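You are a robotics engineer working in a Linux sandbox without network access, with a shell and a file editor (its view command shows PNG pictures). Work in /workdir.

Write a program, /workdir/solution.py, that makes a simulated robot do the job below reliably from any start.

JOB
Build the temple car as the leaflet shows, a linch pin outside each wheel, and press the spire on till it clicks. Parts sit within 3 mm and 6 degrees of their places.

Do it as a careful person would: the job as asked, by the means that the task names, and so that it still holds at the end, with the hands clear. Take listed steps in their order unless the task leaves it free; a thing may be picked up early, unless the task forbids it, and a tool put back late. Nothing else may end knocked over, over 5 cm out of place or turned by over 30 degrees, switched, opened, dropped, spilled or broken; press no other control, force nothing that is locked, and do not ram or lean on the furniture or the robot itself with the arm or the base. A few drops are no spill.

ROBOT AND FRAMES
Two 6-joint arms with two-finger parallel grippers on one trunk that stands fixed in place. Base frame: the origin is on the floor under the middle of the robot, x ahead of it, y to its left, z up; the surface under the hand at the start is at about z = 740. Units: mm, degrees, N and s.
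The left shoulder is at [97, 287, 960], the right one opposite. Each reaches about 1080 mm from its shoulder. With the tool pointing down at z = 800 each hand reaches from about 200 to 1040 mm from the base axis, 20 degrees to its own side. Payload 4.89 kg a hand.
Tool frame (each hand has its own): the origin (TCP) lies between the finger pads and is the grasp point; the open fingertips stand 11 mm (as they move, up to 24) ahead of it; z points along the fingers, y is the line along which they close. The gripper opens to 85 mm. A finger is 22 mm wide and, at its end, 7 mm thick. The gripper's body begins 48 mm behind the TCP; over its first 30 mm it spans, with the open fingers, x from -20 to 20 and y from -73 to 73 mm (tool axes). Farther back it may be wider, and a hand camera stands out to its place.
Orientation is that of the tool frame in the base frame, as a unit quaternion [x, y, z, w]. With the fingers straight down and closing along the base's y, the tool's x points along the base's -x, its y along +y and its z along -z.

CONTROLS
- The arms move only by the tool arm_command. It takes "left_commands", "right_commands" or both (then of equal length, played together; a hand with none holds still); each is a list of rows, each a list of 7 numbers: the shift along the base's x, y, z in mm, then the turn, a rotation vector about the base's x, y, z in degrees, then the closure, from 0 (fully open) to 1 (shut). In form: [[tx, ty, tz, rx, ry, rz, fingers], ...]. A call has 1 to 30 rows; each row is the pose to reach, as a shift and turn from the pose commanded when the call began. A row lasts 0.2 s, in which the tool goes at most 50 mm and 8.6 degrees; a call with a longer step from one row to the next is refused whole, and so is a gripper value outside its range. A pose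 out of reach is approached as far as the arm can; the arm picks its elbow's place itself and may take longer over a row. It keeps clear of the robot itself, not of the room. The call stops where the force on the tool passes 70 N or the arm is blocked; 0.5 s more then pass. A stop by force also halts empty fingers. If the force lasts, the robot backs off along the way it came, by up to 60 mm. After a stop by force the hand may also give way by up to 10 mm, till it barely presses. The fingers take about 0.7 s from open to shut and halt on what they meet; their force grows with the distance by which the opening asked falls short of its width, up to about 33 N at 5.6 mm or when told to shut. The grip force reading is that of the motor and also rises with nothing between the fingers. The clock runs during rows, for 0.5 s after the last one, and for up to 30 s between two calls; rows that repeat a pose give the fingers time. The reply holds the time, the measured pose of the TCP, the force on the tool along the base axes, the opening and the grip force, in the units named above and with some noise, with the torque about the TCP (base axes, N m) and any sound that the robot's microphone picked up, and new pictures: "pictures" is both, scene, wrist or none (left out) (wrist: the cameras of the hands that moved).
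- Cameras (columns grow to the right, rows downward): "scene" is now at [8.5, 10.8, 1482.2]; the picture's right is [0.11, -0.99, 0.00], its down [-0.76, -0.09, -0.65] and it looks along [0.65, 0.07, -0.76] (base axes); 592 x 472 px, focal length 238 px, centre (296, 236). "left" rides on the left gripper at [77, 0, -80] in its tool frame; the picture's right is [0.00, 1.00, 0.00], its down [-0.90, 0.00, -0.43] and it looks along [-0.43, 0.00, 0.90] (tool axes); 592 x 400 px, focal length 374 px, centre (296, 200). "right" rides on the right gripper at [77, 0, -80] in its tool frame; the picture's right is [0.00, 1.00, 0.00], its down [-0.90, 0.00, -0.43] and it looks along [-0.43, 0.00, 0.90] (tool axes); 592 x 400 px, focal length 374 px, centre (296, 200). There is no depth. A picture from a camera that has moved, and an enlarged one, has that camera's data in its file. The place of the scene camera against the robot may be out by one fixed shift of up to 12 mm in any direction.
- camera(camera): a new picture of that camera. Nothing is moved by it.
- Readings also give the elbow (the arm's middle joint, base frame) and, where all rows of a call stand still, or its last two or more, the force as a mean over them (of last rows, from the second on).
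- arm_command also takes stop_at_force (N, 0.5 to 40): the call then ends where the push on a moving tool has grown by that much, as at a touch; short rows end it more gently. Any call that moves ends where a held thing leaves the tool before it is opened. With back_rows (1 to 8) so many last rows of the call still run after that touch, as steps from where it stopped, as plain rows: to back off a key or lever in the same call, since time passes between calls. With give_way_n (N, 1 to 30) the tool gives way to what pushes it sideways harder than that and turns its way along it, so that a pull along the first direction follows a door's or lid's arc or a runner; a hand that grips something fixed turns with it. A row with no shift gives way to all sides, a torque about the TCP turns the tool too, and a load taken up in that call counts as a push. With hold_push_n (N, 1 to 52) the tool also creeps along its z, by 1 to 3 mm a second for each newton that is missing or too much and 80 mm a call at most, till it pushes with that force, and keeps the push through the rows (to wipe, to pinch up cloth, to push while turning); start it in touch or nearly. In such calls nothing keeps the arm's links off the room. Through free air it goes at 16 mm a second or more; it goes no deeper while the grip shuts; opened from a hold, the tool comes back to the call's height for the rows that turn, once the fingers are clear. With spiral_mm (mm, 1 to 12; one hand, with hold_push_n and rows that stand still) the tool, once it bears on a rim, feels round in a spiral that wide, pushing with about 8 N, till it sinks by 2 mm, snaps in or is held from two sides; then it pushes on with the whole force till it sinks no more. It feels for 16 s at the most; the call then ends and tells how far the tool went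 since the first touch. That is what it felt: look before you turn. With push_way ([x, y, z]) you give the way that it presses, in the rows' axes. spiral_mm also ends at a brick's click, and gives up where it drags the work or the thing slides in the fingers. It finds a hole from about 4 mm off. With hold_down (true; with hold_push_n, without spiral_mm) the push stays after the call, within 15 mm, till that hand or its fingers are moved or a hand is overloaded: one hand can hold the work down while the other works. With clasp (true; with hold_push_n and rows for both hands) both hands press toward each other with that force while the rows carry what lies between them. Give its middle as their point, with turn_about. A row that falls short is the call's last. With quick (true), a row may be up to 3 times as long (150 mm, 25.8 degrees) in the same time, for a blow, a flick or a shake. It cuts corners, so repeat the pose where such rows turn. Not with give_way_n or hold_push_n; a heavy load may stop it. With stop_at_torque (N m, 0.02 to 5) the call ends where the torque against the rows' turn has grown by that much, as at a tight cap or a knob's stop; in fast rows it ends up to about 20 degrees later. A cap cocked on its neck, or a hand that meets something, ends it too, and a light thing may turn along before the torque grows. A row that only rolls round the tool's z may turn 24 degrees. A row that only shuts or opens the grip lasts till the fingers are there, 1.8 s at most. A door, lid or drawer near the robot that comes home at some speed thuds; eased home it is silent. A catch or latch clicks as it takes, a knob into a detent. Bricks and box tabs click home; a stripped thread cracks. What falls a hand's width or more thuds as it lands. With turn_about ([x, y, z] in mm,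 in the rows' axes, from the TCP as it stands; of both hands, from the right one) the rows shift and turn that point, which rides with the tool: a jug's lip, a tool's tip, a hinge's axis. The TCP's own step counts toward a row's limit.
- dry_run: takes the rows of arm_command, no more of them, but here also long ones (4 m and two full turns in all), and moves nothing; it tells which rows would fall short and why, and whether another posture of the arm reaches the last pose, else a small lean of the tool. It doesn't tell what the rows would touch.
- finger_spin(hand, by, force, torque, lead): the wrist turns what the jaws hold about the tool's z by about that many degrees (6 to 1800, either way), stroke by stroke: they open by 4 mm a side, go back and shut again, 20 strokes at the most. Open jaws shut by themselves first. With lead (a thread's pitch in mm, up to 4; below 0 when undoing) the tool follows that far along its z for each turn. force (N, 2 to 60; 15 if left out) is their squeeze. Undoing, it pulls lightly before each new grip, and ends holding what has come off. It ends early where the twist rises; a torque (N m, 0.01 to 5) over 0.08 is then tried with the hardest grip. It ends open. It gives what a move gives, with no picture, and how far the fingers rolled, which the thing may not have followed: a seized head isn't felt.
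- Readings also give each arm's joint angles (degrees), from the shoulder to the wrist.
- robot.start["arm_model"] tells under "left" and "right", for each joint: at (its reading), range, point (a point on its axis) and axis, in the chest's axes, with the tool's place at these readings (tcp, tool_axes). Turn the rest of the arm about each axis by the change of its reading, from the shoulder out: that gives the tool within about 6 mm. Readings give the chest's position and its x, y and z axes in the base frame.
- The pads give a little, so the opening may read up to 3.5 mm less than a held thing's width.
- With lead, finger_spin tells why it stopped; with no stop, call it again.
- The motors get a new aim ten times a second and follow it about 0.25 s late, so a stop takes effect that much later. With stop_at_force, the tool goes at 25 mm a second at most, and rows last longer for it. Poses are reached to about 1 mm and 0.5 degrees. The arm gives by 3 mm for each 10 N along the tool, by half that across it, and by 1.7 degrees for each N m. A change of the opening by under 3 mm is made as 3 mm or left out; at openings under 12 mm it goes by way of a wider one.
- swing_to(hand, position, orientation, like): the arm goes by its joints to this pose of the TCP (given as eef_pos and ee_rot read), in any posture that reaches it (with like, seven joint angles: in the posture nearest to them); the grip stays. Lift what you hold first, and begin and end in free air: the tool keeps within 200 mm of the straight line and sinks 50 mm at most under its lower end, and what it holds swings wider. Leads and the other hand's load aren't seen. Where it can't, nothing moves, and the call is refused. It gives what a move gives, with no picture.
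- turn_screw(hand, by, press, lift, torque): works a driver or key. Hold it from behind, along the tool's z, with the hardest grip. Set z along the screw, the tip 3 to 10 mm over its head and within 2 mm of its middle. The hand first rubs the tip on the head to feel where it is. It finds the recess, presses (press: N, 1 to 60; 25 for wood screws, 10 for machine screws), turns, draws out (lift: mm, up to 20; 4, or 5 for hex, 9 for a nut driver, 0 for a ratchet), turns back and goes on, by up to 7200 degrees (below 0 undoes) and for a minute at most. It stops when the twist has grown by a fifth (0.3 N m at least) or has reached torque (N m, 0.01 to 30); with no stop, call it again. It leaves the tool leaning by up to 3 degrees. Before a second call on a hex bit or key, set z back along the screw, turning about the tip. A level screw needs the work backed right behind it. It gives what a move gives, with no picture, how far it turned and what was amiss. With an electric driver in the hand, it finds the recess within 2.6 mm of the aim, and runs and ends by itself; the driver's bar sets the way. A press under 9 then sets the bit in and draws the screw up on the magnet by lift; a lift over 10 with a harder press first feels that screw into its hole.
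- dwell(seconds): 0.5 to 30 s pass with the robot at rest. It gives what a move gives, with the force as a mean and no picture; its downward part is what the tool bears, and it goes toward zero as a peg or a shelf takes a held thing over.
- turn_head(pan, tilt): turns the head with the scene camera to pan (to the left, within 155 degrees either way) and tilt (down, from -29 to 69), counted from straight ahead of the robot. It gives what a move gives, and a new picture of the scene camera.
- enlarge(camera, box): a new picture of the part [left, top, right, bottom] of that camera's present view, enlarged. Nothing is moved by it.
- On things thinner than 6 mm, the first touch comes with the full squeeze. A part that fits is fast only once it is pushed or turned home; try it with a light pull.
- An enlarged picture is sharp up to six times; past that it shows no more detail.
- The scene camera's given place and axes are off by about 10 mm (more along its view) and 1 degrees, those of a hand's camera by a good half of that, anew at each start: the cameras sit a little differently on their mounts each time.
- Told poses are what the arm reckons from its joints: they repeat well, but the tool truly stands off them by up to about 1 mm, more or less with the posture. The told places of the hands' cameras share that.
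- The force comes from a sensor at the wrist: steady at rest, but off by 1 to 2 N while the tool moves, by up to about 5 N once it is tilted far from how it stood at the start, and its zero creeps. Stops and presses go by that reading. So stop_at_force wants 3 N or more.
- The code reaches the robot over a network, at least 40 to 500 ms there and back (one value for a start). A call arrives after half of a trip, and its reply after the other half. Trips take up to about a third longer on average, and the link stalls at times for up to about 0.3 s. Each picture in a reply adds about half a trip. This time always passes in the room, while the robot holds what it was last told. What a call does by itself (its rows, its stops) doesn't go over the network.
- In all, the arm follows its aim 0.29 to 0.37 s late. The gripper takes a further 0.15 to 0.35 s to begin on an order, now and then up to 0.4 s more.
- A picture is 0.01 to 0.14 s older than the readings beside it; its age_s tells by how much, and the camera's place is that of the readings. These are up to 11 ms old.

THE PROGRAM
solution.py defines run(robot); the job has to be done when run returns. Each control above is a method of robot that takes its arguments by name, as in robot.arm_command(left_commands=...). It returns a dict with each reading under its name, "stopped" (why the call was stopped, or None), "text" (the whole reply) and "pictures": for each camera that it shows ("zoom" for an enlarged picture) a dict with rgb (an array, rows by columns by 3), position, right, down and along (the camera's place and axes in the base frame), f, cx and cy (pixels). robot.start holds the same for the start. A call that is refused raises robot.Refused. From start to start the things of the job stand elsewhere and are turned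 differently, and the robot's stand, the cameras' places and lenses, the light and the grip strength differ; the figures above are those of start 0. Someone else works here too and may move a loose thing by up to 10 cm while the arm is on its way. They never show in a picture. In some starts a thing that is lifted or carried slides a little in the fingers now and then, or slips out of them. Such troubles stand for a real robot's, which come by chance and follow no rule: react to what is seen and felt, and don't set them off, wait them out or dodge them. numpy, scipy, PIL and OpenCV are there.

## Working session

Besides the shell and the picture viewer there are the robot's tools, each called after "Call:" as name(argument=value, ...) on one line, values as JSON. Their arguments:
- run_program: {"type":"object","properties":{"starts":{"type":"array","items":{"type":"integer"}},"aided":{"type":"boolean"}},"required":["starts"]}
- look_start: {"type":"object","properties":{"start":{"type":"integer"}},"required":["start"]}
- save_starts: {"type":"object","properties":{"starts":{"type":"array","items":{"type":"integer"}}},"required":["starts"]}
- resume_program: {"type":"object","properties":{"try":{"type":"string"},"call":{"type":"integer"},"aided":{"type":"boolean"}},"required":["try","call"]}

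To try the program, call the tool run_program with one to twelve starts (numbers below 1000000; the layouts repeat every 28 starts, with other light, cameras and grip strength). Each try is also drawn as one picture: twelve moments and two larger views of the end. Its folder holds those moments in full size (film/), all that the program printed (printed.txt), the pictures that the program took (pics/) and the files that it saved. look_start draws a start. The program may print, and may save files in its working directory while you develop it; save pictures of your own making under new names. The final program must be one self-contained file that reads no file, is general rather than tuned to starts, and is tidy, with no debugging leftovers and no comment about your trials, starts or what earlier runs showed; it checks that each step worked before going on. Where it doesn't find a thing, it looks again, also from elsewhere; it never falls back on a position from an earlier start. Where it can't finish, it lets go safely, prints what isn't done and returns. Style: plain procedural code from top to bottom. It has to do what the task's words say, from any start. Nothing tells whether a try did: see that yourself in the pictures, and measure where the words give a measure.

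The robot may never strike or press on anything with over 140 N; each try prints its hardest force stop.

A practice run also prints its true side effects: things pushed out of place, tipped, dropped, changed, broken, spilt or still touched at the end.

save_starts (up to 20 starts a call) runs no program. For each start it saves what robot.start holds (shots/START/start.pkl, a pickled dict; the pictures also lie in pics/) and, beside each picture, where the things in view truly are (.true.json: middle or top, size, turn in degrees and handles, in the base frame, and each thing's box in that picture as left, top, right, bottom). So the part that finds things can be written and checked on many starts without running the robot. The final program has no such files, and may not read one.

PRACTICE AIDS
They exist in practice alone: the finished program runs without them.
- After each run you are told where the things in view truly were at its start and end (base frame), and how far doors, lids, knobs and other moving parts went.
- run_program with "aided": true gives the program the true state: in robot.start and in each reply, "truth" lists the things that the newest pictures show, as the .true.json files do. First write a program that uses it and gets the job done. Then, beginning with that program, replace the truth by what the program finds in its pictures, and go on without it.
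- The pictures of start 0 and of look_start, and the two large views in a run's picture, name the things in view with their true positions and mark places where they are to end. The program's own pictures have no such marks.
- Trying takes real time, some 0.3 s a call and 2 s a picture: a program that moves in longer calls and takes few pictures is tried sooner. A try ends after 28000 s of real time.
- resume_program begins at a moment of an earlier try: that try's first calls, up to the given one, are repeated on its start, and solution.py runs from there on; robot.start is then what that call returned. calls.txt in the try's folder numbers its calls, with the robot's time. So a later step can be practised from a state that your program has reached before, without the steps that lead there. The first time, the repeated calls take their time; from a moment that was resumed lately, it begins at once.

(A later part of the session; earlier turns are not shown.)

```bash
cd /workdir/dev/src; cat 60_looking.py 70_handling.py
```

```text
# ---------------------------------------------------------------- looking with the hands' cameras

def hand_view(hand, picture):
    """A hand camera's picture, placed where the arm's readings put the camera."""
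    view = make_view(picture, np.eye(4), S.balance[hand])
    view.tool = pose(view.told[:3, :3] @ CAMERA[:3, :3].T, tool(hand)[:3, 3])
    view.told = view.tool @ CAMERA
    view.T = view.told @ S.fix[hand]
    view.fingers = [Bag(shape=finger_shape(round(width_of(hand), 1)), T=view.tool)]
    KEEP(hand, view)
    return view


def finger_shape(width, made={}):
    if width not in made:
        made[width] = solid([], finger_blocks(width))
    return made[width]


def look(hand, points=None):
    """A new picture; with points, an enlarged one of the part that holds them."""
    if points is None:
        return hand_view(hand, note(S.robot.camera(camera=hand))['pictures'][hand])
    lens = S.lens[hand]
    lens.T = tool(hand) @ CAMERA @ S.fix[hand]
    pixels, size = project(lens, points), np.array(lens.rgb.shape[1::-1])
    half = size * np.clip(((np.ptp(pixels, axis=0) + 24) / size).max(), 1 / 5.8, 1) / 2
    centre = np.clip((pixels.min(0) + pixels.max(0)) / 2, half, size - half)
    box = [int(round(x)) for x in (*(centre - half), *(centre + half))]
    return hand_view(hand, note(S.robot.enlarge(camera=hand, box=box))['pictures']['zoom'])


def outward(hand, place, degrees):
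    """The turn that makes downward fingers point away from the shoulder, for more reach."""
    return turn(np.cross(place - SHOULDER * (1, side(hand), 1), Z), degrees)


def vantage(hand, target, yaw, far, lean=10, aside=0):
    """A clear pose in reach from which the camera, on the side of `yaw`, sees the target; or None."""
    blocks, points = blocks_of(hand), thinned(cloud([t for t in S.things if t is not S.held[hand]], target, 600))
    for slant in (0, 15, 30):
        R = outward(hand, target, slant) @ downward(yaw, lean)
        T = shift(target - apply(R @ CAMERA, (aside, -0.06 * far - abs(aside) / 3, far))) @ R
        if reaches(hand, T, 3) and room(hand, T, blocks, points) > 30:
            return T
    return None


def view_of(hand, target, far=260):
    """Takes the camera to where it sees a place, by the shortest turn of the wrist."""
    now = heading(S.aim[hand][:3, 0])
    for extra in (0, 80, 160):
        for yaw in now + np.array([0, 45, -45, 90, -90, 135, -135, 180]):
            T = vantage(hand, target, yaw, far + extra)
            if T is not None:
                travel(hand, T, None if S.held[hand] else FULL_OPENING)
                return look(hand)
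    raise Trouble('the %s hand cannot get a view' % hand)


def nearer_hand(place):
    return 'left' if place[1] > 0 else 'right'


def named(name, state='loose'):
    return [t for t in S.things if t.name == name and t.state == state]


def rest_both():
    for hand in sorted(HANDS, key=lambda h: -S.aim[h][2, 3]):
        if distance(S.aim[hand], rest_pose(hand)) > 10:
            travel(hand, rest_pose(hand), alone=False)


def find_body():
    """Finds table, leaflet and car body in the scene camera's picture, turning the head if need be."""
    for head in (None, (0, 48), (15, 42), (-15, 42)):
        reply = S.robot.camera(camera='scene') if head is None else S.robot.turn_head(pan=head[0], tilt=head[1])
        picture = note(reply)['pictures']['scene']
        view = make_view(picture, np.eye(4), grey_balance(np.asarray(picture['rgb'])))
        KEEP('scene', view)
        try:
            outline_table(view)
        except Trouble:
            continue
        S.things = [find_leaflet([view], S.table.T[:3, 3], 300)]
        discover([view], ['body'])
        del S.things[2:]
        if named('body'):
            return
    survey(1)
    if not named('body'):
        raise Trouble('the car body is not found')


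def sight_body(hand):
    """Looks at the body from above, wherever it now stands nearby, and takes its pose from that picture."""
    body = S.body
    for far in (300, 420):
        view = view_of(hand, middle(body), far)
        if not S.calibrated[hand]:
            view.balance = S.balance[hand] = grey_balance(view.rgb)
        known = S.things
        S.things = [t for t in known if t.name == 'leaflet']
        discover([view], ['body'], middle(body), 220)
        found, S.things = named('body'), known
        if found:
            half_turn = turn('z', 180 * (found[0].T[:3, 0] @ body.T[:3, 0] < 0))
            return place_body(levelled(found[0].T @ half_turn))
    raise Trouble('the car body is not where it was seen')


def levelled(T):
    return pose(turn('z', heading(T[:3, 0]))[:3, :3], T[:3, 3])


def place_body(T):
    """Records the body's pose, and with it that of every part on it."""
    S.body.T = T
    for thing in S.things:
        if thing.state == 'mounted':
            thing.T = T @ thing.seat


def touch_deck(hand):
    """The body's pose with the height at which the shut fingers feel its deck; None if they cannot."""
    for y, yaw in [(y, heading(S.aim[hand][:3, 0]) + a) for a in (0, 90, -90, 180) for y in (58, -58)]:
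        T = shift(apply(S.body.T, (0, y, DECK + fingertip(0)))) @ downward(yaw)
        if reaches(hand, shift(0, 0, 45) @ T) and room(hand, T, hand_blocks(0), surroundings(hand, [S.body])) > 15:
            travel(hand, shift(0, 0, 45) @ T, 0)
            touched = feel(hand, [shift(0, 0, 6) @ T], 4) or feel(hand, [shift(0, 0, -8) @ T], 3, 1.5)
            rise = tool(hand)[2, 3] - T[2, 3]
            TRACE('deck', hand, touched, rise, force_on(hand))
            glide(hand, shift(0, 0, 45) @ T, 30, 0)
            return shift(0, 0, rise) @ S.body.T if touched and abs(rise) < 8 else None
    return None


def calibrate(hand):
    """Works out how the camera sits on the hand, from views all round the body and a touch on its deck."""
    for _ in range(3):
        sight_body(hand)
        first = heading(S.aim[hand][:3, 0])
        poses = [vantage(hand, middle(S.body), first + 60 * k, 270, (15, 0, 10)[k % 3], (80, -80)[k % 2])
                 for k in range(6)]
        poses = sorted((T for T in poses if T is not None), key=lambda T: solve_arm(hand, T).joints[5])
        views, fits = [], []
        for T in poses[::1 if solve_arm(hand, S.aim[hand]).joints[5] < 0 else -1]:
            travel(hand, T)
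            view = look(hand)
            found = fit(S.body, [view], level_prior(S.body, 20), reaches=(14, 7))
            found = fit(found, [view], stiffness([10, 10, 10], [2, 2, 5]), reaches=(5, 2.5, 1.2, 0.8))
            TRACE('cal', hand, (found.T[:3, 3] - S.body.T[:3, 3]).round(1), round(found.share, 2))
            if found.share > 0.5:
                views.append(view)
                fits.append(found)
        if len(views) < 3:
            continue
        S.fix[hand], T = solve_mount(views, fits, S.body.T, 3)
        place_body(T)
        touched = touch_deck(hand)
        if touched is not None:
            S.fix[hand], T = solve_mount(views, fits, touched, 0.1)
            place_body(T)
            S.heights.append(T[2, 3])
            S.table.z = float(np.mean(S.heights))
        misses = [np.linalg.norm(apply(v.told @ S.fix[hand] @ inverse(v.T) @ f.T, f.shape.centre) - middle(S.body))
                  for v, f in zip(views, fits)]
        TRACE('fix', hand, S.fix[hand][:3, 3].round(2), np.degrees(rotation_vector(S.fix[hand])).round(2), T[:3, 3].round(2), np.round(misses, 2))
        if max(misses) < 2.5:
            S.calibrated[hand] = True
            return
    raise Trouble('the %s camera could not be calibrated' % hand)


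def survey(variant=0):
    """Looks over the whole table with both hands, and lists afresh what lies on it."""
    rest_both()
    near = apply(S.table.T, (-S.table.half[0], 0, 0))
    yaw, lean, ahead, aside = ((180, 12, 40, 0), (180, -5, -60, 70), (150, 20, 130, -70))[variant % 3]
    height = max(390, max(apply(t.T, t.shape.skin)[:, 2].max() for t in S.things) - S.table.z + 140)
    views = []
    for row, column in ((0, 1), (0, -1), (1, -1), (1, 1)):
        goals = {}
        for hand in HANDS:
            eye = np.array([near[0] + ahead + 190 * row, near[1] + aside + side(hand) * 310 + column * 155, S.table.z + height])
            for back in range(0, 400, 20):
                R = downward(180 + side(hand) * (180 - yaw), lean - 6 * row - back / 8)
                goals[hand] = shift(eye - (back, 0, 0) - apply(R, CAMERA[:3, 3])) @ R
                if reaches(hand, goals[hand], 3):
                    break
            S.opening[hand] = S.opening[hand] if S.held[hand] else FULL_OPENING
        reply = play({hand: by_joints(hand, S.aim[hand], goals[hand]) for hand in HANDS}, pictures='wrist')
        if reply['stopped']:
            raise Trouble(reply['stopped'])
        views += [hand_view(hand, reply['pictures'][hand]) for hand in HANDS]
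    leaflet = find_leaflet(views, named('leaflet', 'fixed')[0].T[:3, 3] * (1, 1, 0) + S.table.z * Z, 40)
    S.things = [leaflet] + [t for t in S.things if t.state not in ('loose', 'fixed')]
    discover(views, [name for name in RESTS if name != 'body' or not S.body])
    TRACE('survey', *['\n  %s %s tilt %.0f %.2f' % (t.name, middle(t).round(), angle(t.T[:3, 2], Z), t.share) for t in S.things])


def begin(robot):
    S.robot, S.readings = robot, dict(robot.start)
    S.table, S.things, S.body, S.heights, S.site = Bag(z=740.0), [], None, [], None
    S.slots = leaflet_steps()
    S.aim = {hand: tool(hand) for hand in HANDS}
    S.opening = {hand: width_of(hand) for hand in HANDS}
    S.held = {hand: None for hand in HANDS}
    S.fix = {hand: np.eye(4) for hand in HANDS}
    S.calibrated = {hand: False for hand in HANDS}
    S.balance = {hand: np.ones(3, np.float32) for hand in HANDS}
    S.lens = {hand: make_view(robot.start['pictures'][hand], np.eye(4), None) for hand in HANDS}
# ---------------------------------------------------------------- picking up, putting down, handing over

HOVER = 85.0


def obstacles(near, without=()):
    """The things around a place, their surface points, and which thing each point belongs to."""
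    things = [t for t in S.things if t not in without and t.state != 'held']
    clouds = [cloud([t], near, 330 if t.name == 'leaflet' or t.T[2, 3] > S.table.z + 60 else 230) for t in things]
    return Bag(things=things, points=np.concatenate(clouds),
               owner=np.repeat(np.arange(len(things)), [len(c) for c in clouds]))


def assess(hand, poses, blocks, around, least=1.5):
    """What it costs to use the room of these blocks at the first pose, and the loose things in the way; or None."""
    arms = [solve_arm(hand, T) for T in poses]
    if not all(reaches(hand, T) for T in poses) or abs(arms[0].joints[5] - arms[-1].joints[5]) > 90:
        return None
    gaps = block_gaps(blocks, apply(inverse(poses[0]), around.points))
    in_way = [around.things[k] for k in np.unique(around.owner[gaps < least])]
    if any(t.state != 'loose' for t in in_way) or arm_gap(hand, poses[0], around.points[::5]) < 12:
        return None
    spare = min(np.minimum(arm.joints - JOINT_LOW, JOINT_HIGH - arm.joints).min() for arm in arms)
    twist = abs(arms[0].joints[5] - solve_arm(hand, S.aim[hand]).joints[5])
    return Bag(hand=hand, T=poses[0], in_way=in_way, gap=gaps.min(initial=40),
               cost=10 * len(in_way) + 12 / (1 + max(least, gaps.min(initial=40))) + 3 / (1 + spare) + twist / 250)


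def spins_for(T, tool_z, rolls=(0,), step=15):
    """Turns about a part's z: all round for a tool along that axis, else those that bring the fingers down."""
    if abs(tool_z[2]) > 0.7:
        return [(spin, 0) for spin in range(0, 360, step)]
    return [(heading(-T[2, :3]) - heading(tool_z) + roll, roll) for roll in rolls]


def opening_for(width, play=11):
    return min(FULL_OPENING, max(width + play, 13))


def grasps(thing, hand, uses):
    """All workable ways for a hand to pick a thing up with a grip of these uses, the best first."""
    around, found = obstacles(middle(thing), [thing]), []
    slanted = 'spare' in uses
    for T in [thing.T, thing.T @ turn('x', 180)][:1 + (thing.name == 'wheel')]:
        for held in [g for g in GRIPS[thing.name] if g.use in uses]:
            for spin, roll in spins_for(T, held.frame[:3, 2], (0, 12, -12, 25, -25), 30 if slanted else 15):
                for lean in (0, 14, -14, 28, -28) if slanted else (0,):
                    C = T @ turn('z', spin) @ held.frame @ turn('y', lean)
                    option = C[2, 2] < -0.8 and grasp_at(thing, hand, held, C, around)
                    if option:
                        option.cost += abs(lean) / 7 + abs(roll) / 12 + 1.5 * (held.use == 'spare')
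                        option.hold = inverse(option.T) @ T
                        found.append(option)
    return sorted(found, key=lambda option: option.cost)


def grasp_at(thing, hand, held, C, around):
    """The grasp at a contact frame, as deep and as wide open as the table and the neighbours allow."""
    if not reaches(hand, C @ shift(0, 0, held.depth - fingertip(held.width)), -3):
        return None
    best = None
    for play in (11, 7):
        opening = opening_for(held.width, play)
        fingers = finger_blocks(held.width + 2.5, opening)
        for less in np.arange(0, max(held.depth - 2.4, 0.1), 0.5):
            T = C @ shift(0, 0, held.depth - less - fingertip(held.width))
            if apply(T, block_corners(fingers))[:, 2].min() > S.table.z + 1.4 \
                    and block_gap(fingers, apply(inverse(T) @ thing.T, thing.shape.skin)) > 0.2:
                option = assess(hand, [T, T @ shift(0, 0, -HOVER)], swept(hand_blocks(held.width, opening), -HOVER * Z), around)
                if option and (best is None or option.cost + 0.6 < best.cost):
                    best = option
                    best.cost += 0.2 * less + 0.6 * (play < 11)
                    best.thing, best.grip, best.opening = thing, held, opening
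                break
        if best and best.gap > 6:
            break
    return best


def holds(hand):
    """Whether the fingers are still on the thing that they took."""
    return S.held[hand] is not None and abs(width_of(hand) + 1 - S.held[hand].width) < 3.5


def check_load(hand):
    """Measures how the held thing sits in the fingers."""
    thing = S.held[hand]
    if not holds(hand):
        raise Trouble('the %s has slipped out of the fingers' % thing.name)
    for margin, reach in ((5, (4, 2, 1, 0.6)), (20, (12, 6, 3, 1.5, 0.8))):
        corners = block_corners(load_block(thing.hold, thing.shape) + np.r_[[-margin] * 3, [margin] * 3, 0])
        view = look(hand, apply(tool(hand), corners))
        thing.T = view.tool @ thing.hold
        prior = stiffness([margin, 0.5, margin], [0.5, margin / 2, 2], view.tool[:3, :3])
        found = fit(thing, [view], prior, [t for t in S.things if t is not thing], reach)
        change = inverse(view.tool) @ found.T @ inverse(thing.hold)
        TRACE('load', thing.name, 'share', found.share, found.count, 'moved', apply(change, apply(thing.hold, thing.shape.centre)) - apply(thing.hold, thing.shape.centre), np.degrees(rotation_vector(change)), 'w', width_of(hand))
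        if found.share > 0.55 and found.count > 25:
            thing.T, thing.hold = found.T, inverse(view.tool) @ found.T
            return
    raise Trouble('the %s is not seen in the fingers' % thing.name)


def close_on(hand, thing, hold, width):
    set_fingers(hand, 0)
    if abs(width_of(hand) + 1 - width) > 3.5:
        felt = width_of(hand)
        set_fingers(hand, opening_for(max(felt, width)))
        raise Trouble('the fingers shut to %.0f mm on the %s' % (felt, thing.name))
    thing.state, thing.hold, thing.width, S.held[hand] = 'held', hold, width_of(hand) + 1, thing


def let_go(hand, state, play=9, rise=60):
    """Opens the fingers and draws them back."""
    thing, S.held[hand] = S.held[hand], None
    thing.state = state
    set_fingers(hand, opening_for(width_of(hand), play))
    glide(hand, S.aim[hand] @ shift(0, 0, -rise), 12, 1)


def pick(option, uses):
    """Goes to a thing, looks at it again and picks it up. Tells whether it was still as planned."""
    hand, thing = option.hand, option.thing
    for _ in range(3):
        travel(hand, option.T @ shift(0, 0, -HOVER), option.opening)
        review(look(hand), middle(thing))
        S.last_seen = middle(thing)
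        options = [o for o in grasps(thing, hand, uses) if not o.in_way] if thing in S.things else []
        if not options:
            return False
        hover = option.T
        option = min(options, key=lambda o: o.cost + turned(o.T, hover) / 30)
        if distance(option.T, hover) < 15 and turned(option.T, hover) < 17:
            break
    TRACE('pick', hand, thing.name, middle(thing).round(1), option.grip.use, 'gap', option.gap, 'open', option.opening, 'yaw', heading(option.T[:3, 0]), 'slant', angle(option.T[:3, 2], -Z))
    thing.tries += 1
    S.opening[hand] = option.opening
    if feel(hand, [option.T @ shift(0, 0, -55), option.T], 5) and distance(tool(hand), option.T) > 2:
        raise Trouble('the fingers met something on the way to the %s' % thing.name)
    close_on(hand, thing, option.hold, option.grip.width)
    glide(hand, shift(0, 0, 40) @ S.aim[hand], 8)
    check_load(hand)
    return True


def free_places(thing, keep_clear):
    """Places on the table with room around them, outside the car's site, the handiest first."""
    grid = np.stack(np.meshgrid(np.arange(400, 950, 20.0), np.arange(-620, 621, 20.0), [S.table.z]), -1).reshape(-1, 3)
    grid = grid[on_table(grid, thing.shape.radius + 30)]
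    taken = thinned(cloud([t for t in S.things if t is not thing]) * (1, 1, 0))
    space = cKDTree(taken[:, :2]).query(grid[:, :2])[0] - thing.shape.radius
    clear = cKDTree(keep_clear[:, :2]).query(grid[:, :2])[0] - thing.shape.radius
    far = np.linalg.norm(grid - middle(thing), axis=1)
    cost = far / 150 + 4 * ramp(space, 45, 10) + ramp(clear, 40, 10) + 2 * ~on_table(grid, 90)
    return [grid[k] for k in np.argsort(cost) if space[k] > 10 and clear[k] > 10]


def put_down(hand, also_for=None):
    """Sets the held thing down at a free place, if need be one that another hand reaches too."""
    thing = S.held[hand]
    tilt = min((tilt for tilt, _ in RESTS[thing.name] + [(180, 0)] * (thing.name == 'wheel')),
               key=lambda tilt: abs(tilt - angle(thing.T[:3, 2], Z)))
    upright = swing(thing.T[:3, 2], turn('z', heading(thing.T[:3, 2]))[:3, :3] @ turn('y', tilt)[:3, 2])
    shaped = upright @ pose(thing.T[:3, :3]) @ shift(-thing.shape.centre)
    height = S.table.z - apply(shaped, thing.shape.skin)[:, 2].min()
    blocks = swept(hand_blocks(thing.width - 1, opening_for(thing.width)), -HOVER * Z)
    for place in free_places(thing, site_points())[:400]:
        above = shift(place[0], place[1], S.table.z + 130) @ downward(180)
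        if not all(reaches(h, above, 8) for h in {hand, also_for or hand}):
            continue
        around = obstacles(place)
        poses = [shift(place[0], place[1], height) @ turn('z', a) @ shaped @ inverse(thing.hold) for a in range(0, 360, 30)]
        options = [assess(hand, [T, T @ shift(0, 0, -HOVER)], blocks, around, 6) for T in poses]
        options = [o for o in options if o and not o.in_way]
        if options:
            break
    else:
        raise Trouble('there is no free place for the %s' % thing.name)
    T = min(options, key=lambda o: o.cost).T
    seat = T @ thing.hold
    TRACE('put down', thing.name, place)
    travel(hand, shift(0, 0, 45) @ T)
    check_load(hand)
    T = seat @ inverse(thing.hold)
    feel(hand, [shift(0, 0, 5) @ T], 4) or feel(hand, [shift(0, 0, -0.5) @ T], 3, 2)
    if not holds(hand):
        raise Trouble('the %s has slipped out of the fingers' % thing.name)
    thing.T = resting(thing.name, tilt, heading(thing.T[:3, 2] if tilt % 180 else thing.T[:3, 0]), middle(thing))
    let_go(hand, 'loose')


def move_aside(thing, also_for=None, depth=0):
    """Takes a thing to a free place with any grip, or first what is in the way of that."""
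    uses = ('mount', 'give', 'spare')
    options = sorted((o for hand in HANDS for o in grasps(thing, hand, uses)[:1]), key=lambda o: o.cost)
    TRACE('move aside', thing.name, middle(thing).round(), len(options))
    if not options or depth > 2:
        thing.tries += 1
        raise Trouble('the %s cannot be gripped where it lies' % thing.name)
    if options[0].in_way:
        move_aside(options[0].in_way[0], None, depth + 1)
    elif pick(options[0], uses):
        put_down(options[0].hand, also_for)


def meetings(giver):
    """Poses of both hands in which the other one can take the held thing by its mounting grip, the best first."""
    thing, taker = S.held[giver], other(giver)
    held = GRIPS[thing.name][0]
    opening = opening_for(held.width, 14)
    giving = swept(hand_blocks(thing.width - 1, opening_for(thing.width)), -50 * Z)
    taking = swept(hand_blocks(held.width, opening), -60 * Z)
    giver_skin = skin_points(Bag(lathes=[], blocks=giving), 3)
    across = heading(apply(inverse(thing.hold), Y) - inverse(thing.hold)[:3, 3])
    pairs = []
    for flip in [np.eye(4), turn('x', 180)][:1 + (thing.name == 'wheel')]:
        for spin in range(0, 360, 90):
            M = thing.hold @ turn('z', across + spin) @ flip @ held.frame @ shift(0, 0, held.depth - fingertip(held.width))
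            if block_gap(taking, apply(inverse(M), giver_skin)) > 2.5:
                pairs.append((M, inverse(M) @ thing.hold @ turn('z', across + spin) @ flip))
    points = thinned(cloud([t for t in S.things if t is not thing]), 10)
    car = cKDTree(cloud([S.body])[::9, :2])
    places = [np.array([x, y, S.table.z + z]) for z in (70, 100, 135, 180, 240) for x in range(460, 800, 55) for y in range(-270, 271, 60)]
    places = sorted((p for p in places if on_table(p, 50)), key=lambda p: p[2] / 40 + abs(p[1]) / 200 + abs(p[0] - 600) / 200
                    + 2 * ramp(car.query(p[:2])[0], 70, 20) + 1.5 * (not on_table(p, 110)))
    for place in places:
        found = []
        for M, hold in pairs:
            down, over = unit(Z + M[:3, 2]), unit(Z - M[:3, 2])
            for yaw in (0, 25, -25):
                level = np.c_[-side(giver) * Y, -Z, side(giver) * X]
                G = pose(turn('z', yaw)[:3, :3] @ level @ np.c_[over, down, np.cross(over, down)].T)
                G = shift(place - apply(G @ thing.hold, thing.shape.centre)) @ G
                poses = [(giver, G, giving), (taker, G @ M, taking)]
                if all(reaches(h, P, 8) for h, T, _ in poses for P in (T, T @ shift(0, 0, -60))) \
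                        and all(room(h, T, blocks, points) > 22 for h, T, blocks in poses):
                    twist = abs(solve_arm(taker, G @ M).joints[5]) / 200
                    found.append(Bag(giver=G, taker=G @ M, hold=hold, opening=opening, cost=abs(yaw) / 25 + twist))
        if found:
            return min(found, key=lambda meeting: meeting.cost)
    raise Trouble('there is no room to hand the %s over' % thing.name)


def hand_over(giver):
    """Turns the held thing for mounting, by passing it to the other hand."""
    thing, taker = S.held[giver], other(giver)
    meeting = meetings(giver)
    TRACE('meeting', giver, meeting.giver[:3, 3].round(), meeting.giver[:3, 0], meeting.taker[:3, 0])
    relative = inverse(meeting.giver @ thing.hold) @ meeting.taker
    travel(giver, meeting.giver)
    check_load(giver)
    travel(taker, thing.T @ relative @ shift(0, 0, -60), meeting.opening, alone=False)
    view = look(taker, block_corners(load_block(thing.T, thing.shape) + (-8, -8, -8, 8, 8, 8, 0)))
    fingers = Bag(shape=finger_shape(round(width_of(giver), 1)), T=tool(giver))
    found = fit(thing, [view], stiffness([1, 1, 1], [0.5, 0.5, 0.5]), [fingers], (3, 1.5, 0.8))
    TRACE('taker sees', found.share, found.count, found.T[:3, 3] - thing.T[:3, 3])
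    goal = (found.T if found.share > 0.5 else thing.T) @ relative
    if not holds(giver):
        raise Trouble('the %s has slipped out of the fingers' % thing.name)
    if feel(taker, [goal @ shift(0, 0, -35), goal], 5) and distance(tool(taker), goal) > 2.5:
        raise Trouble('the hands met while handing the %s over' % thing.name)
    close_on(taker, thing, meeting.hold, GRIPS[thing.name][0].width)
    let_go(giver, 'held', 11, 50)
    check_load(taker)
```

```bash
cd /workdir/dev/src; cat 75_site.py 80_mounting.py 90_job.py; cd ..; cat x_trace.py x_run.py sol.py lg.py t10.py
```

```text
# ---------------------------------------------------------------- room for the work around the body

# Half length, half width and lower height of the room, in the body's axes, that the hands need and that it takes.
WORK_ROOM = [(121, 70, 0), (121, 99, 18), (130, 128, 72), (215, 72, 112)]
BODY_ROOM = [(41, 56, 0), (46, 62, 18), (92, 62, 18 + 5), (46, 82, 40)]


def room_points(half_x, half_y):
    return np.stack(np.meshgrid(np.linspace(-half_x, half_x, int(half_x / 3.5)),
                                np.linspace(-half_y, half_y, int(half_y / 3.5)), [0]), -1).reshape(-1, 3)


def site_points():
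    """Where nothing may be put down: around the body, and on its way to the site."""
    site = S.body.T if S.site is None else S.site
    return thinned(np.concatenate([apply(between(S.body.T, site, share), room_points(125, 115))
                                   for share in np.linspace(0, 1, 8)]), 10)


def occupancy(things, height, cell=3.0):
    """A map of the table with one bit for each thing, set where it stands higher than this."""
    bits = np.zeros((int(2400 / cell), int(1800 / cell)), np.int64)
    for k, thing in enumerate(things):
        p = apply(thing.T, thing.shape.skin)
        cells = ((p[p[:, 2] > S.table.z + height, :2] + (0, 1200)) / cell).astype(int)
        for step in np.argwhere(np.ones((3, 3))) - 1:
            bits[cells[:, 1] + step[1], cells[:, 0] + step[0]] |= 1 << k
    return lambda points: int(np.bitwise_or.reduce(bits[((points[:, 1] + 1200) / cell).astype(int), (points[:, 0] / cell).astype(int)]))


def out_of_reach(T):
    """For the body at this pose: the number of places that one hand cannot serve, and that none can."""
    poses = [[T @ slot.seat @ shift(0, 0, out) @ inverse(nominal_hold(slot.name)) for out in (0, slot.stroke + 10)]
             for slot in S.slots[:4]]
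    poses = [[pose(downward(heading(P[:3, 0]))[:3, :3], apply(P, (0, 0, 0))) for P in pair] for pair in poses]
    poses += [[T @ shift(a * POST, 0, z) @ inverse(pose(T[:3, :3])) @ downward(180)] for a, z in ((1, 200), (-1, 200), (0, 360))]
    able = np.array([[all(reaches(hand, P, 3) for P in group) for hand in HANDS] for group in poses])
    return (~able.all(1)).sum(), (~able.any(1)).sum()


def nominal_hold(name):
    held = GRIPS[name][0]
    return inverse(held.frame @ shift(0, 0, held.depth - fingertip(held.width)))


def axle_grasps(site):
    """Ways to take the body by an axle and slide it to the site, the best first."""
    found, around = [], obstacles(middle(S.body))
    way = straight(S.body.T, site, 25)
    for a, b in CORNERS:
        for yaw in (0, 180):
            G = shift(a * 72, b * AXLE_OFFSET, AXLE_HEIGHT - 8 + fingertip(14)) @ downward(yaw)
            without_body = obstacles(middle(S.body), [S.body])
            for hand in HANDS:
                T = S.body.T @ G
                option = assess(hand, [T, shift(0, 0, HOVER) @ T], swept(hand_blocks(14, 28), -HOVER * Z), without_body, 3)
                steps = [assess(hand, [B @ G, T], hand_blocks(14, 28), obstacles(B[:3, 3], [S.body]), 4) for B in way] if option else []
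                if option and all(steps):
                    option.in_way = list(dict.fromkeys(option.in_way + [t for step in steps for t in step.in_way]))
                    pull = site[:3, 3] - S.body.T[:3, 3]
                    option.cost += 10 * len(option.in_way) - (T[:3, 3] - S.body.T[:3, 3]) @ pull / (85 * np.linalg.norm(pull) + 1)
                    option.frame = G
                    found.append(option)
    return sorted(found, key=lambda option: option.cost)


def choose_site():
    """Where the body is best built up, with the loose things that are in the way of that."""
    things = [t for t in S.things if t.state in ('loose', 'fixed')]
    fixed = sum(1 << k for k, t in enumerate(things) if t.state == 'fixed')
    maps = {z: occupancy(things, z) for z in {room[2] for room in WORK_ROOM + BODY_ROOM}}
    work, own = ([(room_points(x, y), maps[z]) for x, y, z in rooms] for rooms in (WORK_ROOM, BODY_ROOM))

    def met(T, rooms):
        bits = 0
        for points, lookup in rooms:
            bits |= lookup(apply(T, points))
        return bits

    sites = [] if S.site is None else [(-5, S.site)]
    sites += [(0, S.body.T)] + [(1.5 + np.hypot(x, y) / 150 + abs(yaw) / 30, shift(x, y, 0) @ S.body.T @ turn('z', yaw))
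                                for x in range(-260, 101, 20) for y in range(-200, 201, 20) for yaw in (0, 12, -12, 24, -24)]
    best = None
    for cost, T in sorted(sites, key=lambda site: site[0]):
        if best and cost >= best.cost:
            break
        if not on_table(apply(T, [(x, y, 0) for x in (-115, 115) for y in (-85, 85)]), 25).all():
            continue
        bits = met(T, work)
        if bits & fixed or best and cost + bin(bits).count('1') >= best.cost:
            continue
        one_handed, none = out_of_reach(T)
        cost += 1.2 * one_handed + 50 * none
        if best and cost + bin(bits).count('1') >= best.cost:
            continue
        for B in straight(S.body.T, T, 8)[1:]:
            bits |= met(B, own)
        in_way = [t for k, t in enumerate(things) if bits >> k & 1]
        if bits & fixed or best and cost + len(in_way) >= best.cost:
            continue
        stay = distance(T, S.body.T) < 6 and turned(T, S.body.T) < 3
        holds_on = [None] if stay else axle_grasps(T)
        if holds_on:
            in_way = list(dict.fromkeys(in_way + ([] if stay else holds_on[0].in_way)))
            if best is None or cost + len(in_way) < best.cost:
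                best = Bag(T=T, cost=cost + len(in_way), in_way=in_way, grasp=holds_on[0])
    if best is None:
        raise Trouble('there is no room on the table to build the car')
    return best


def slide_body(option, site):
    """Takes the body by an axle and slides it over the table to the site."""
    hand = option.hand
    sight_body(hand)
    T = S.body.T @ option.frame
    if distance(T, option.T) > 8:
        return
    travel(hand, shift(0, 0, HOVER) @ T, 28)
    review(look(hand), T[:3, 3])
    if not [o for o in axle_grasps(site) if o.hand == hand and distance(o.T, T) < 1 and not o.in_way]:
        return
    if feel(hand, [T], 5) and distance(tool(hand), T) > 2:
        raise Trouble('the fingers met something on the way to the axle')
    set_fingers(hand, 0)
    gripped = abs(width_of(hand) - 13) < 3.5
    stopped = gripped and feel(hand, [site @ option.frame], 15)
    place_body(levelled(shift(0, 0, T[2, 3] - tool(hand)[2, 3]) @ tool(hand) @ inverse(option.frame)))
    set_fingers(hand, 26)
    glide(hand, shift(0, 0, HOVER) @ S.aim[hand], 15, 0)
    sight_body(hand)
    TRACE('slid', gripped, stopped, S.body.T[:3, 3] - site[:3, 3], turned(S.body.T, site))
    if stopped or not gripped:
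        raise Trouble('the body did not slide to its site')


def prepare_site():
    """Clears the room around the body, sliding it where racks, leaflet or reach leave too little."""
    for _ in range(14):
        site = choose_site()
        TRACE('site', site.T[:3, 3] - S.body.T[:3, 3], turned(site.T, S.body.T), site.cost, [t.name for t in site.in_way])
        S.site = site.T
        if site.in_way:
            move_aside(min(site.in_way, key=lambda t: (t.tries, -middle(t)[2])))
        elif site.grasp:
            slide_body(site.grasp, site.T)
            if distance(S.body.T, site.T) < 20:
                S.site = None
        else:
            S.site = None
            return
    raise Trouble('the room around the body could not be cleared')
# ---------------------------------------------------------------- mounting the parts

def seat_of(slot):
    """Where a part belongs; those on the mast follow the canopy as it really sits."""
    canopy = next(s for s in S.slots if s.name == 'canopy')
    if S.slots.index(slot) > S.slots.index(canopy) and canopy.part:
        return canopy.part.T @ inverse(canopy.seat) @ slot.seat
    return S.body.T @ slot.seat


def placings(hand, slot, hold):
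    """All workable ways for a hand to put a part, held like this, into its place; the best first."""
    seat, shape, found = seat_of(slot), SHAPES[slot.name], []
    to_tool, width = inverse(hold), GRIPS[slot.name][0].width
    around = obstacles(seat[:3, 3], [t for t in S.things if t.name == 'canopy' and t.state == 'mounted'])
    loose = obstacles(seat[:3, 3], [t for t in S.things if t.state != 'loose'] [1:])
    out = hold[:3, 2] * (slot.stroke + 12)
    hands = hand_blocks(width, opening_for(width, 9))
    blocks = np.r_[swept(hands, out), swept(hands, -60 * Z)]
    path = np.concatenate([apply(seat @ shift(0, 0, z), shape.skin) for z in np.arange(0, slot.stroke + 13, 9)])
    on_path = [t for t in neighbours(Bag(shape=shape, T=seat), slot.stroke) if t.state in ('loose', 'fixed')
               and cKDTree(path).query(cloud([t]), distance_upper_bound=3.5)[0].min() < 3.5]
    if any(t.state == 'fixed' for t in on_path):
        return []
    for spin, roll in spins_for(seat, to_tool[:3, 2], (0, 10, -10), 90 if slot.name == 'canopy' else 15):
        T = seat @ turn('z', spin) @ to_tool
        option = assess(hand, [T, T @ shift(out), T @ shift(0, 0, -60)], blocks, around)
        if option:
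            option.in_way = list(dict.fromkeys(option.in_way + on_path))
            option.cost += abs(roll) / 8 + 10 * len(on_path)
            option.slot, option.spin = slot, spin
            found.append(option)
    return sorted(found, key=lambda option: option.cost)


def best_placing(hand, name, hold):
    options = [o for slot in S.slots if slot.name == name and not slot.part for o in placings(hand, slot, hold)[:1]]
    return min(options, key=lambda option: option.cost, default=None)


def fetch(name):
    """Does the next thing that brings a part of this name toward a hand that can mount it."""
    if not named(name):
        return search(name)
    placing = {hand: best_placing(hand, name, nominal_hold(name)) for hand in HANDS}
    if not any(placing.values()):
        raise Trouble('no hand can get at the place of the %s' % name)
    plans = []
    for thing in named(name):
        for hand in HANDS:
            for use, mounter in (('mount', hand), ('give', other(hand))):
                for option in grasps(thing, hand, (use,))[:1] if placing[mounter] else []:
                    switch = distance(S.aim[hand], rest_pose(hand)) < 10
                    plans.append((option.cost + placing[mounter].cost + 2 * thing.tries + 3 * (use == 'give') + 0.5 * switch
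                                  - 2 * thing.share, option, placing[mounter]))
    if not plans:
        mounter = min((h for h in HANDS if placing[h]), key=lambda h: placing[h].cost)
        thing = min(named(name), key=lambda t: t.tries)
        direct = abs((thing.T @ GRIPS[name][0].frame)[2, 2]) > 0.8 if name != 'wheel' else abs(thing.T[2, 2]) < 0.5
        return move_aside(thing, mounter if direct else other(mounter))
    _, option, place = min(plans, key=lambda plan: plan[0])
    in_way = option.in_way + [t for t in place.in_way if t is not option.thing]
    if in_way:
        return move_aside(in_way[0])
    if pick(option, (option.grip.use,)) and option.grip.use == 'give':
        hand_over(option.hand)


def search(name):
    """Looks for a part that is not on the list: first where one was last seen, then over the whole table."""
    if S.last_seen is not None:
        place, S.last_seen = np.r_[S.last_seen[:2], S.table.z + 15], None
        review(view_of(nearer_hand(place), place, 330), place, 220)
    if not named(name):
        S.surveys += 1
        survey(S.surveys)
    if not named(name):
        raise Trouble('no %s is to be seen on the table' % name)


def refit_car(view):
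    """Takes the poses of body and canopy from a view. Tells whether they were found in it."""
    found = fit(S.body, [view], stiffness([8, 8, 0.15], [0.03, 0.03, 5]), [t for t in S.things if t is not S.body])
    TRACE('car', found.share, found.count, 'moved', found.T[:3, 3] - S.body.T[:3, 3], wrap(heading(found.T[:3, 0]) - heading(S.body.T[:3, 0])))
    if found.share < 0.55 or found.count < 60:
        return False
    place_body(pose(levelled(found.T)[:3, :3], np.r_[found.T[:2, 3], S.table.z]))
    for canopy in named('canopy', 'mounted'):
        found = fit(canopy, [view], stiffness([1, 1, 0.15], [0.1, 0.1, 1]), [t for t in S.things if t is not canopy], (2.5, 1.2, 0.8))
        TRACE('canopy', found.share, found.count, 'moved', found.T[:3, 3] - canopy.T[:3, 3])
        if found.share > 0.55 and found.count > 40:
            canopy.T = found.T
    return True


def sight_car(hand, T):
    """Looks at the car past the held part, with the tool's axes as at T."""
    R, thing, best = pose(T[:3, :3]), S.held[hand], None
    target = (named('canopy', 'mounted') + [S.body])[0]
    blocks, points = blocks_of(hand), thinned(surroundings(hand))
    lens = Bag(**vars(S.lens[hand]))
    for far in (230, 290, 360):
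        for aside, up in ((0, 0.25), (0.42, 0.15), (-0.42, 0.15), (0.3, 0.3), (-0.3, 0.3)):
            P = shift(apply(target.T, (0, 0, 50)) - apply(R @ CAMERA, np.array([aside, -up, 1]) * far)) @ R
            if reaches(hand, P, 2) and room(hand, P, blocks, points) > 25:
                lens.T, lens.fingers = P @ CAMERA, [Bag(shape=finger_shape(round(width_of(hand), 1)), T=P)]
                others = [t for t in S.things if t.state in ('mounted', 'base') and t is not target]
                edges = visible_edges(lens, target, others + [Bag(shape=thing.shape, T=P @ thing.hold)])
                score = len(edges.points) / far * (1 - abs(aside) / 3)
                if best is None or score > best[0]:
                    best = score, P
    if best is not None:
        travel(hand, best[1])
    view = look(hand) if best is not None else view_of(hand, middle(S.body), 300)
    if not refit_car(view):
        sight_body(hand)
    return view


def insert(hand, slot, spin):
    """Feeds the held part into its place. Returns how far it still stands out."""
    thing = S.held[hand]

    def at(out, aside=(0, 0)):
        return seat_of(slot) @ shift(*aside, out) @ turn('z', spin) @ inverse(thing.hold)

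    def standing_out():
        return apply(inverse(seat_of(slot)), thing.T[:3, 3])[2]

    travel(hand, at(slot.stroke + 12))
    stop = 4.0 if slot.name == 'green tier' else 0.0
    for aside in ((0, 0), (0, 0), (1.5, 0), (-1.5, 0), (0, 1.5), (0, -1.5)):
        check_load(hand)
        met = feel(hand, [at(slot.stroke + 6, aside), at(slot.stroke + 2, aside), at(stop, aside)], 4, 3 if slot.stroke < 30 else 5)
        TRACE('insert', slot.name, aside, 'met', met, 'out', standing_out(), 'at', apply(inverse(seat_of(slot)), thing.T[:3, 3])[:2], 'F', force_on(hand))
        if not holds(hand):
            raise Trouble('the %s has slipped out of the fingers' % thing.name)
        if standing_out() < slot.stroke - 5:
            return standing_out()
        glide(hand, at(slot.stroke + 8, aside), 5)
    raise Trouble('the %s does not go into its place' % slot.name)


def heard_click(reply):
    return 'click' in reply['text'].lower()


def press_spire(hand):
    """Pushes the held spire down harder and harder, till it clicks."""
    for force in (20, 35, 52):
        reply = play({hand: [S.aim[hand]] * 8}, 0, hold_push_n=force)
        TRACE('press', force, tool(hand)[2, 3] - S.table.z, force_on(hand), reply['text'][-300:])
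        if heard_click(reply):
            return True
    return False


def seated(view, slot, thing):
    """How far a part stands out of its place in a view; None if it is not seen there."""
    seat = seat_of(slot)
    prior = stiffness([0.4, 0.4, 5], [0.5, 0.5, 2], seat[:3, :3])
    found = fit(thing, [view], prior, [t for t in S.things if t is not thing], (4, 2, 1, 0.7))
    for_it, shown = evidence(view, found, neighbours(thing))
    offset = apply(inverse(seat), found.T[:3, 3])
    TRACE('seated', slot.name, 'share', found.share, found.count, 'agree', for_it / max(shown, 1), offset, angle(found.T[:3, 2], seat[:3, 2]))
    if not convincing(for_it / max(shown, 1), found.share) or np.hypot(*offset[:2]) > 2.5:
        return None
    thing.T, thing.seat = found.T, inverse(S.body.T) @ found.T
    return offset[2]


def mount(hand):
    """Puts the held part into a free place of its kind, and checks that it sits there."""
    thing = S.held[hand]
    option = best_placing(hand, thing.name, thing.hold)
    if option and not option.in_way:
        view = sight_car(hand, option.T)
        review(view, option.T[:3, 3], 90)
        option = min(placings(hand, option.slot, thing.hold), key=lambda o: o.cost + turned(o.T, option.T) / 30, default=None)
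    if not option or option.in_way:
        return put_down(hand, other(hand))
    slot = option.slot
    TRACE('mount', hand, thing.name, S.slots.index(slot), 'gap', option.gap, 'yaw', heading(option.T[:3, 0]))
    insert(hand, slot, option.spin)
    if slot.name == 'spire':
        S.clicked = press_spire(hand)
    thing.T = seat_of(slot) @ turn('z', option.spin)
    thing.seat, slot.part = inverse(S.body.T) @ thing.T, thing
    let_go(hand, 'mounted', 9, 75)
    view = look(hand)
    refit_car(view)
    out = seated(view, slot, thing)
    if out is None:
        S.things.remove(thing)
        slot.part, S.last_seen = None, middle(thing)
        raise Trouble('the %s is not in its place' % thing.name)
# ---------------------------------------------------------------- the job

def recover():
    """After a trouble: writes off what has left the fingers, and takes both hands into the clear."""
    if S.held['left'] and S.held['left'] is S.held['right']:
        S.held['left' if holds('right') else 'right'] = None
    for hand in HANDS:
        thing = S.held[hand]
        if thing and not holds(hand):
            S.held[hand], S.last_seen = None, middle(thing)
            S.things.remove(thing)
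    for hand in sorted(HANDS, key=lambda h: S.held[h] is not None):
        if distance(S.aim[hand], rest_pose(hand)) > 10:
            if not S.held[hand]:
                set_fingers(hand, max(S.opening[hand], opening_for(width_of(hand), 0)))
            back = S.aim[hand] @ shift(0, 0, -50)
            if reaches(hand, back, -4):
                feel(hand, [back], 12)
    for hand in HANDS:
        if S.held[hand]:
            put_down(hand)


def get_ready():
    """Finds the body, calibrates both cameras on it, lists the parts and makes room."""
    if not S.body:
        rest_both()
        find_body()
        S.body = named('body')[0]
        S.body.state = 'base'
    first = nearer_hand(middle(S.body))
    for hand in (first, other(first)):
        if not S.calibrated[hand]:
            calibrate(hand)
    if not S.surveyed:
        survey()
        S.surveyed = True
    prepare_site()
    S.ready = True


def next_step():
    if not S.ready:
        return get_ready()
    name = next(slot.name for slot in S.slots if not slot.part)
    TRACE('== step', name)
    fetch(name)
    for hand in HANDS:
        if S.held[hand]:
            mount(hand)


def run(robot):
    begin(robot)
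    S.ready = S.surveyed = S.clicked = False
    S.last_seen, S.surveys = None, 0
    setbacks, troubled = 0, False
    for _ in range(120):
        if all(slot.part for slot in S.slots) or setbacks > 6:
            break
        try:
            if troubled:
                troubled = False
                recover()
            next_step()
        except Trouble as trouble:
            TRACE('TROUBLE', trouble)
            setbacks, troubled = setbacks + 1, True
    rest_both()
    print('not mounted:', [slot.name for slot in S.slots if not slot.part], 'clicked', S.clicked)
import pickle, time, traceback, sys
np.set_printoptions(precision=2, suppress=True, linewidth=200)
_LOG = open('log.txt', 'w'); _VIEWS = open('views.pkl', 'wb'); _N = [0, 0]; _T0 = time.time()
def TRACE(*a):
    print('%6.1f c%d v%d' % (S.readings.get('clock', 0), _N[1], _N[0] - 1), *[round(x, 2) if isinstance(x, float) else x for x in a], file=_LOG, flush=True)
def KEEP(hand, view):
    d = {k: v for k, v in vars(view).items() if k in ('told', 'T', 'f', 'c', 'balance', 'tool')}
    d.update(hand=hand, png=cv2.imencode('.webp', np.ascontiguousarray(view.rgb), [cv2.IMWRITE_WEBP_QUALITY, 101])[1], truth=S.readings.get('truth'), clock=S.readings['clock'], width=width_of(hand) if hand in HANDS else None,
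             table=vars(S.table).copy(), caller=[f.name for f in traceback.extract_stack()[-6:-1]],
             things=[{k: v for k, v in vars(t).items() if k in ('name', 'T', 'state', 'hold', 'seat')} for t in S.things])
    pickle.dump(d, _VIEWS); _VIEWS.flush(); _N[0] += 1
class _Counted:
    def __init__(self, robot): self.robot = robot; self.start = robot.start; self.Refused = robot.Refused
    def __getattr__(self, name):
        def call(**k):
            _N[1] += 1
            r = getattr(self.robot, name)(**k)
            if r.get('stopped'): TRACE('   stop:', r['stopped'][:90], {h: r[h + '_ft_force'] for h in HANDS if h + '_commands' in k})
            for line in r.get('text', '').splitlines():
                if line.startswith('sound'): TRACE('   ', line)
            return r
        return call
_run = run
def run(robot):
    try:
        _run(_Counted(robot))
    except Exception:
        TRACE(traceback.format_exc()); print('EXC')
    TRACE('end', time.time() - _T0)
import build, pickle
exec(compile(build.source(),'/workdir/tmp/src_all.py','exec'))
open('/workdir/tmp/src_all.py','w').write(build.source())
from lg import load, sheet
def overlay(view,things,others=(),match=0,scale=1,crop=None):
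    im=np.ascontiguousarray(view.rgb.copy()); off=np.zeros(2)
    if crop is not None:
        px=np.concatenate([project(view,apply(t.T,t.shape.skin)) for t in things]); lo=np.maximum(px.min(0)-8,0).astype(int); hi=np.minimum(px.max(0)+8,im.shape[1::-1]).astype(int)
        if (hi-lo).min()>4: im=im[lo[1]:hi[1],lo[0]:hi[0]]; off=lo
        scale=min(crop[0]/im.shape[1],crop[1]/im.shape[0])
    if scale!=1: im=cv2.resize(im,None,fx=scale,fy=scale,interpolation=cv2.INTER_CUBIC)
    for t in things:
        e=visible_edges(view,t,[o for o in list(things)+list(others) if o is not t])
        if not len(e.points): continue
        px=project(view,apply(t.T,e.points))
        for p in px: cv2.circle(im,tuple(int(v) for v in ((p-off)*scale-0.5)*16),16,(0,255,255),-1,cv2.LINE_AA,4)
        if match:
            q,w=match_edges(view,e,t.T,match)
            for p,k in zip(q,w):
                if k>0.3: cv2.circle(im,tuple(int(v) for v in ((p-off)*scale-0.5)*16),14,(255,0,255),-1,cv2.LINE_AA,4)
    return im
def classimg(view):
    m=colours_of(view); pal=np.array([[255,0,0],[0,200,0],[255,200,0],[0,120,255],[255,255,255]],np.float32)
    k=m[:5].argmax(0); return (pal[k]*m[:5].max(0)[...,None]).astype(np.uint8)
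def views_of(run, only=None):
    out=[]; f=open(f'/workdir/runs/{run}/views.pkl','rb')
    while True:
        try: d=pickle.load(f)
        except Exception: break
        if only is not None and len(out) not in only: out.append(None); continue
        v=Bag(**d)
        for M in (v.T,v.told): u,_,w=np.linalg.svd(M[:3,:3]); M[:3,:3]=u@w
        v.rgb=cv2.imdecode(v.png,1); v.colours=None
        v.fingers=[Bag(shape=finger_shape(round(v.width,1)),T=v.tool)] if v.width is not None else []
        v.things=[Bag(shape=SHAPES[t['name']],share=0,**t) for t in v.things]
        out.append(v)
    return out
def restore(v): S.table=Bag(**v.table); S.things=list(v.things)
import pickle, cv2, numpy as np
def load(run): return pickle.load(open(f'/workdir/runs/{run}/log.pkl','rb'))
def sheet(ims,out,cols=2,scale=1.0,labels=None):
    h=max(i.shape[0] for i in ims); w=max(i.shape[1] for i in ims)
    rows=(len(ims)+cols-1)//cols
    M=np.zeros((rows*h,cols*w,3),np.uint8)
    for k,i in enumerate(ims):
        M[(k//cols)*h:(k//cols)*h+i.shape[0],(k%cols)*w:(k%cols)*w+i.shape[1]]=i[:,:,::-1]
    if scale!=1: M=cv2.resize(M,None,fx=scale,fy=scale,interpolation=cv2.INTER_AREA if scale<1 else cv2.INTER_CUBIC)
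    if labels:
        for k,l in enumerate(labels): cv2.putText(M,str(l),(int((k%cols)*w*scale)+4,int((k//cols)*h*scale)+14),0,0.45,(255,255,0),1)
    cv2.imwrite(out,M)
def proj(p,P):
    P=np.asarray(P,float)-np.asarray(p['position'])
    z=P@np.asarray(p['along'])
    return np.stack([p['cx']+p['f']*(P@np.asarray(p['right']))/z, p['cy']+p['f']*(P@np.asarray(p['down']))/z],-1)
def rect(p,O,U,V,ur,vr,s,grid=10,gamma=1.0):
    u=np.arange(ur[0],ur[1],1/s); v=np.arange(vr[0],vr[1],1/s)
    P=np.asarray(O)+u[None,:,None]*np.asarray(U)+v[:,None,None]*np.asarray(V)
    q=proj(p,P).astype(np.float32)-0.5
    im=cv2.remap(np.ascontiguousarray(p['rgb']),q[...,0],q[...,1],cv2.INTER_CUBIC)
    im=(255*(im/255.)**gamma).astype(np.uint8)
    o=im.copy()
    for a in range(int(np.ceil(ur[0]/grid))*grid,int(ur[1]),grid):
        x=int(round((a-ur[0])*s)); cv2.line(o,(x,0),(x,im.shape[0]),(0,255,255),1)
    for a in range(int(np.ceil(vr[0]/grid))*grid,int(vr[1]),grid):
        y=int(round((a-vr[0])*s)); cv2.line(o,(0,y),(im.shape[1],y),(0,255,255),1)
    im=cv2.addWeighted(im,0.75,o,0.25,0)
    k=max(1,int(np.ceil(32/(grid*s))))*grid
    for a in range(int(np.ceil(ur[0]/k))*k,int(ur[1]),k): cv2.putText(im,str(a),(int((a-ur[0])*s),10),0,0.35,(255,255,0),1)
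    for a in range(int(np.ceil(vr[0]/k))*k,int(vr[1]),k): cv2.putText(im,str(a),(0,int((a-vr[0])*s)),0,0.35,(255,255,0),1)
    return im
from scipy.spatial.transform import Rotation as Rot
def corr(p,d):
    M=np.array([p['right'],p['down'],p['along']]); q=dict(p)
    q['position']=np.array(p['position'])+M.T@d[:3]; M=Rot.from_rotvec(d[3:]).as_matrix()@M
    q['right'],q['down'],q['along']=M; return q
def cal1(e):
    x=np.load('/workdir/tmp/cal1.npy'); return corr(e['pic'],x[:6] if e['h']=='right' else x[6:12])
from t7 import *
import sol
np.set_printoptions(precision=1,suppress=True,linewidth=200)
def setup(run):
    V=views_of(run); k=[i for i,v in enumerate(V) if 'survey' in v.caller][:8]; sv=[V[i] for i in k]; restore(sv[0])
    if run<'009': recal(V,sv)
    S.things[0]=find_leaflet(sv,S.things[0].T[:3,3],40); discover(sv,[n for n in RESTS if n!='body'])
    for t in S.things: t.tries=0
    pickle.dump((vars(S.table),[(t.name,t.T,t.state) for t in S.things]),open(f'../tmp/{run}.map','wb'))
def loadmap(run):
    import os
    if not os.path.exists(f'../tmp/{run}.map'): setup(run)
    tb,th=pickle.load(open(f'../tmp/{run}.map','rb')); S.table=Bag(**tb); S.things=[]
    for n,T,st in th: t=new_thing(n,T); t.state=st; S.things.append(t)
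    S.body=named('body','base')[0]; S.slots=leaflet_steps(); S.site=None
    S.aim={h:rest_pose(h) for h in HANDS}; S.held={h:None for h in HANDS}
if __name__=='__main__':
  for run in sys.argv[1:]:
    loadmap(run); t0=time.time(); site=choose_site()
    print(run,'site',site.T[:3,3]-S.body.T[:3,3],round(turned(site.T,S.body.T)),round(site.cost,1),[t.name for t in site.in_way],site.grasp and site.grasp.hand,'%.1fs'%(time.time()-t0))
    t0=time.time(); out=[]
    for t in [t for t in S.things if t.state=='loose']:
        o=sorted((o for h in HANDS for o in grasps(t,h,('mount','give'))[:1]),key=lambda o:o.cost)
        if not o or o[0].in_way or o[0].gap<3:
            sp=sorted((o for h in HANDS for o in grasps(t,h,('mount','give','spare'))[:1]),key=lambda o:o.cost)
            out.append((t.name,middle(t)[:2].round().tolist(),o and (round(o[0].gap,1),[x.name for x in o[0].in_way]),'spare',sp and (round(sp[0].gap,1),[x.name for x in sp[0].in_way])))
    print('   ',out,'%.1fs'%(time.time()-t0))
```

```bash
cd /workdir/dev; python3 build.py x_trace.py x_run.py; python3 -c "import ast;ast.parse(open('/workdir/solution.py').read())"; wc -l ../solution.py; cat build.py
```

```text
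2093 lines
2093 ../solution.py
import sys,glob,os
def source(skip=()):
    fs=[f for f in sorted(glob.glob('/workdir/dev/src/*.py')) if os.path.basename(f)[:2] not in skip]
    return '\n\n'.join(open(f).read().strip('\n')+'\n' for f in fs)
if __name__=='__main__':
    s=source()
    for extra in sys.argv[1:]: s+='\n\n'+open(extra).read()
    open('/workdir/solution.py','w').write(s)
    print(len(s.splitlines()),'lines')
```

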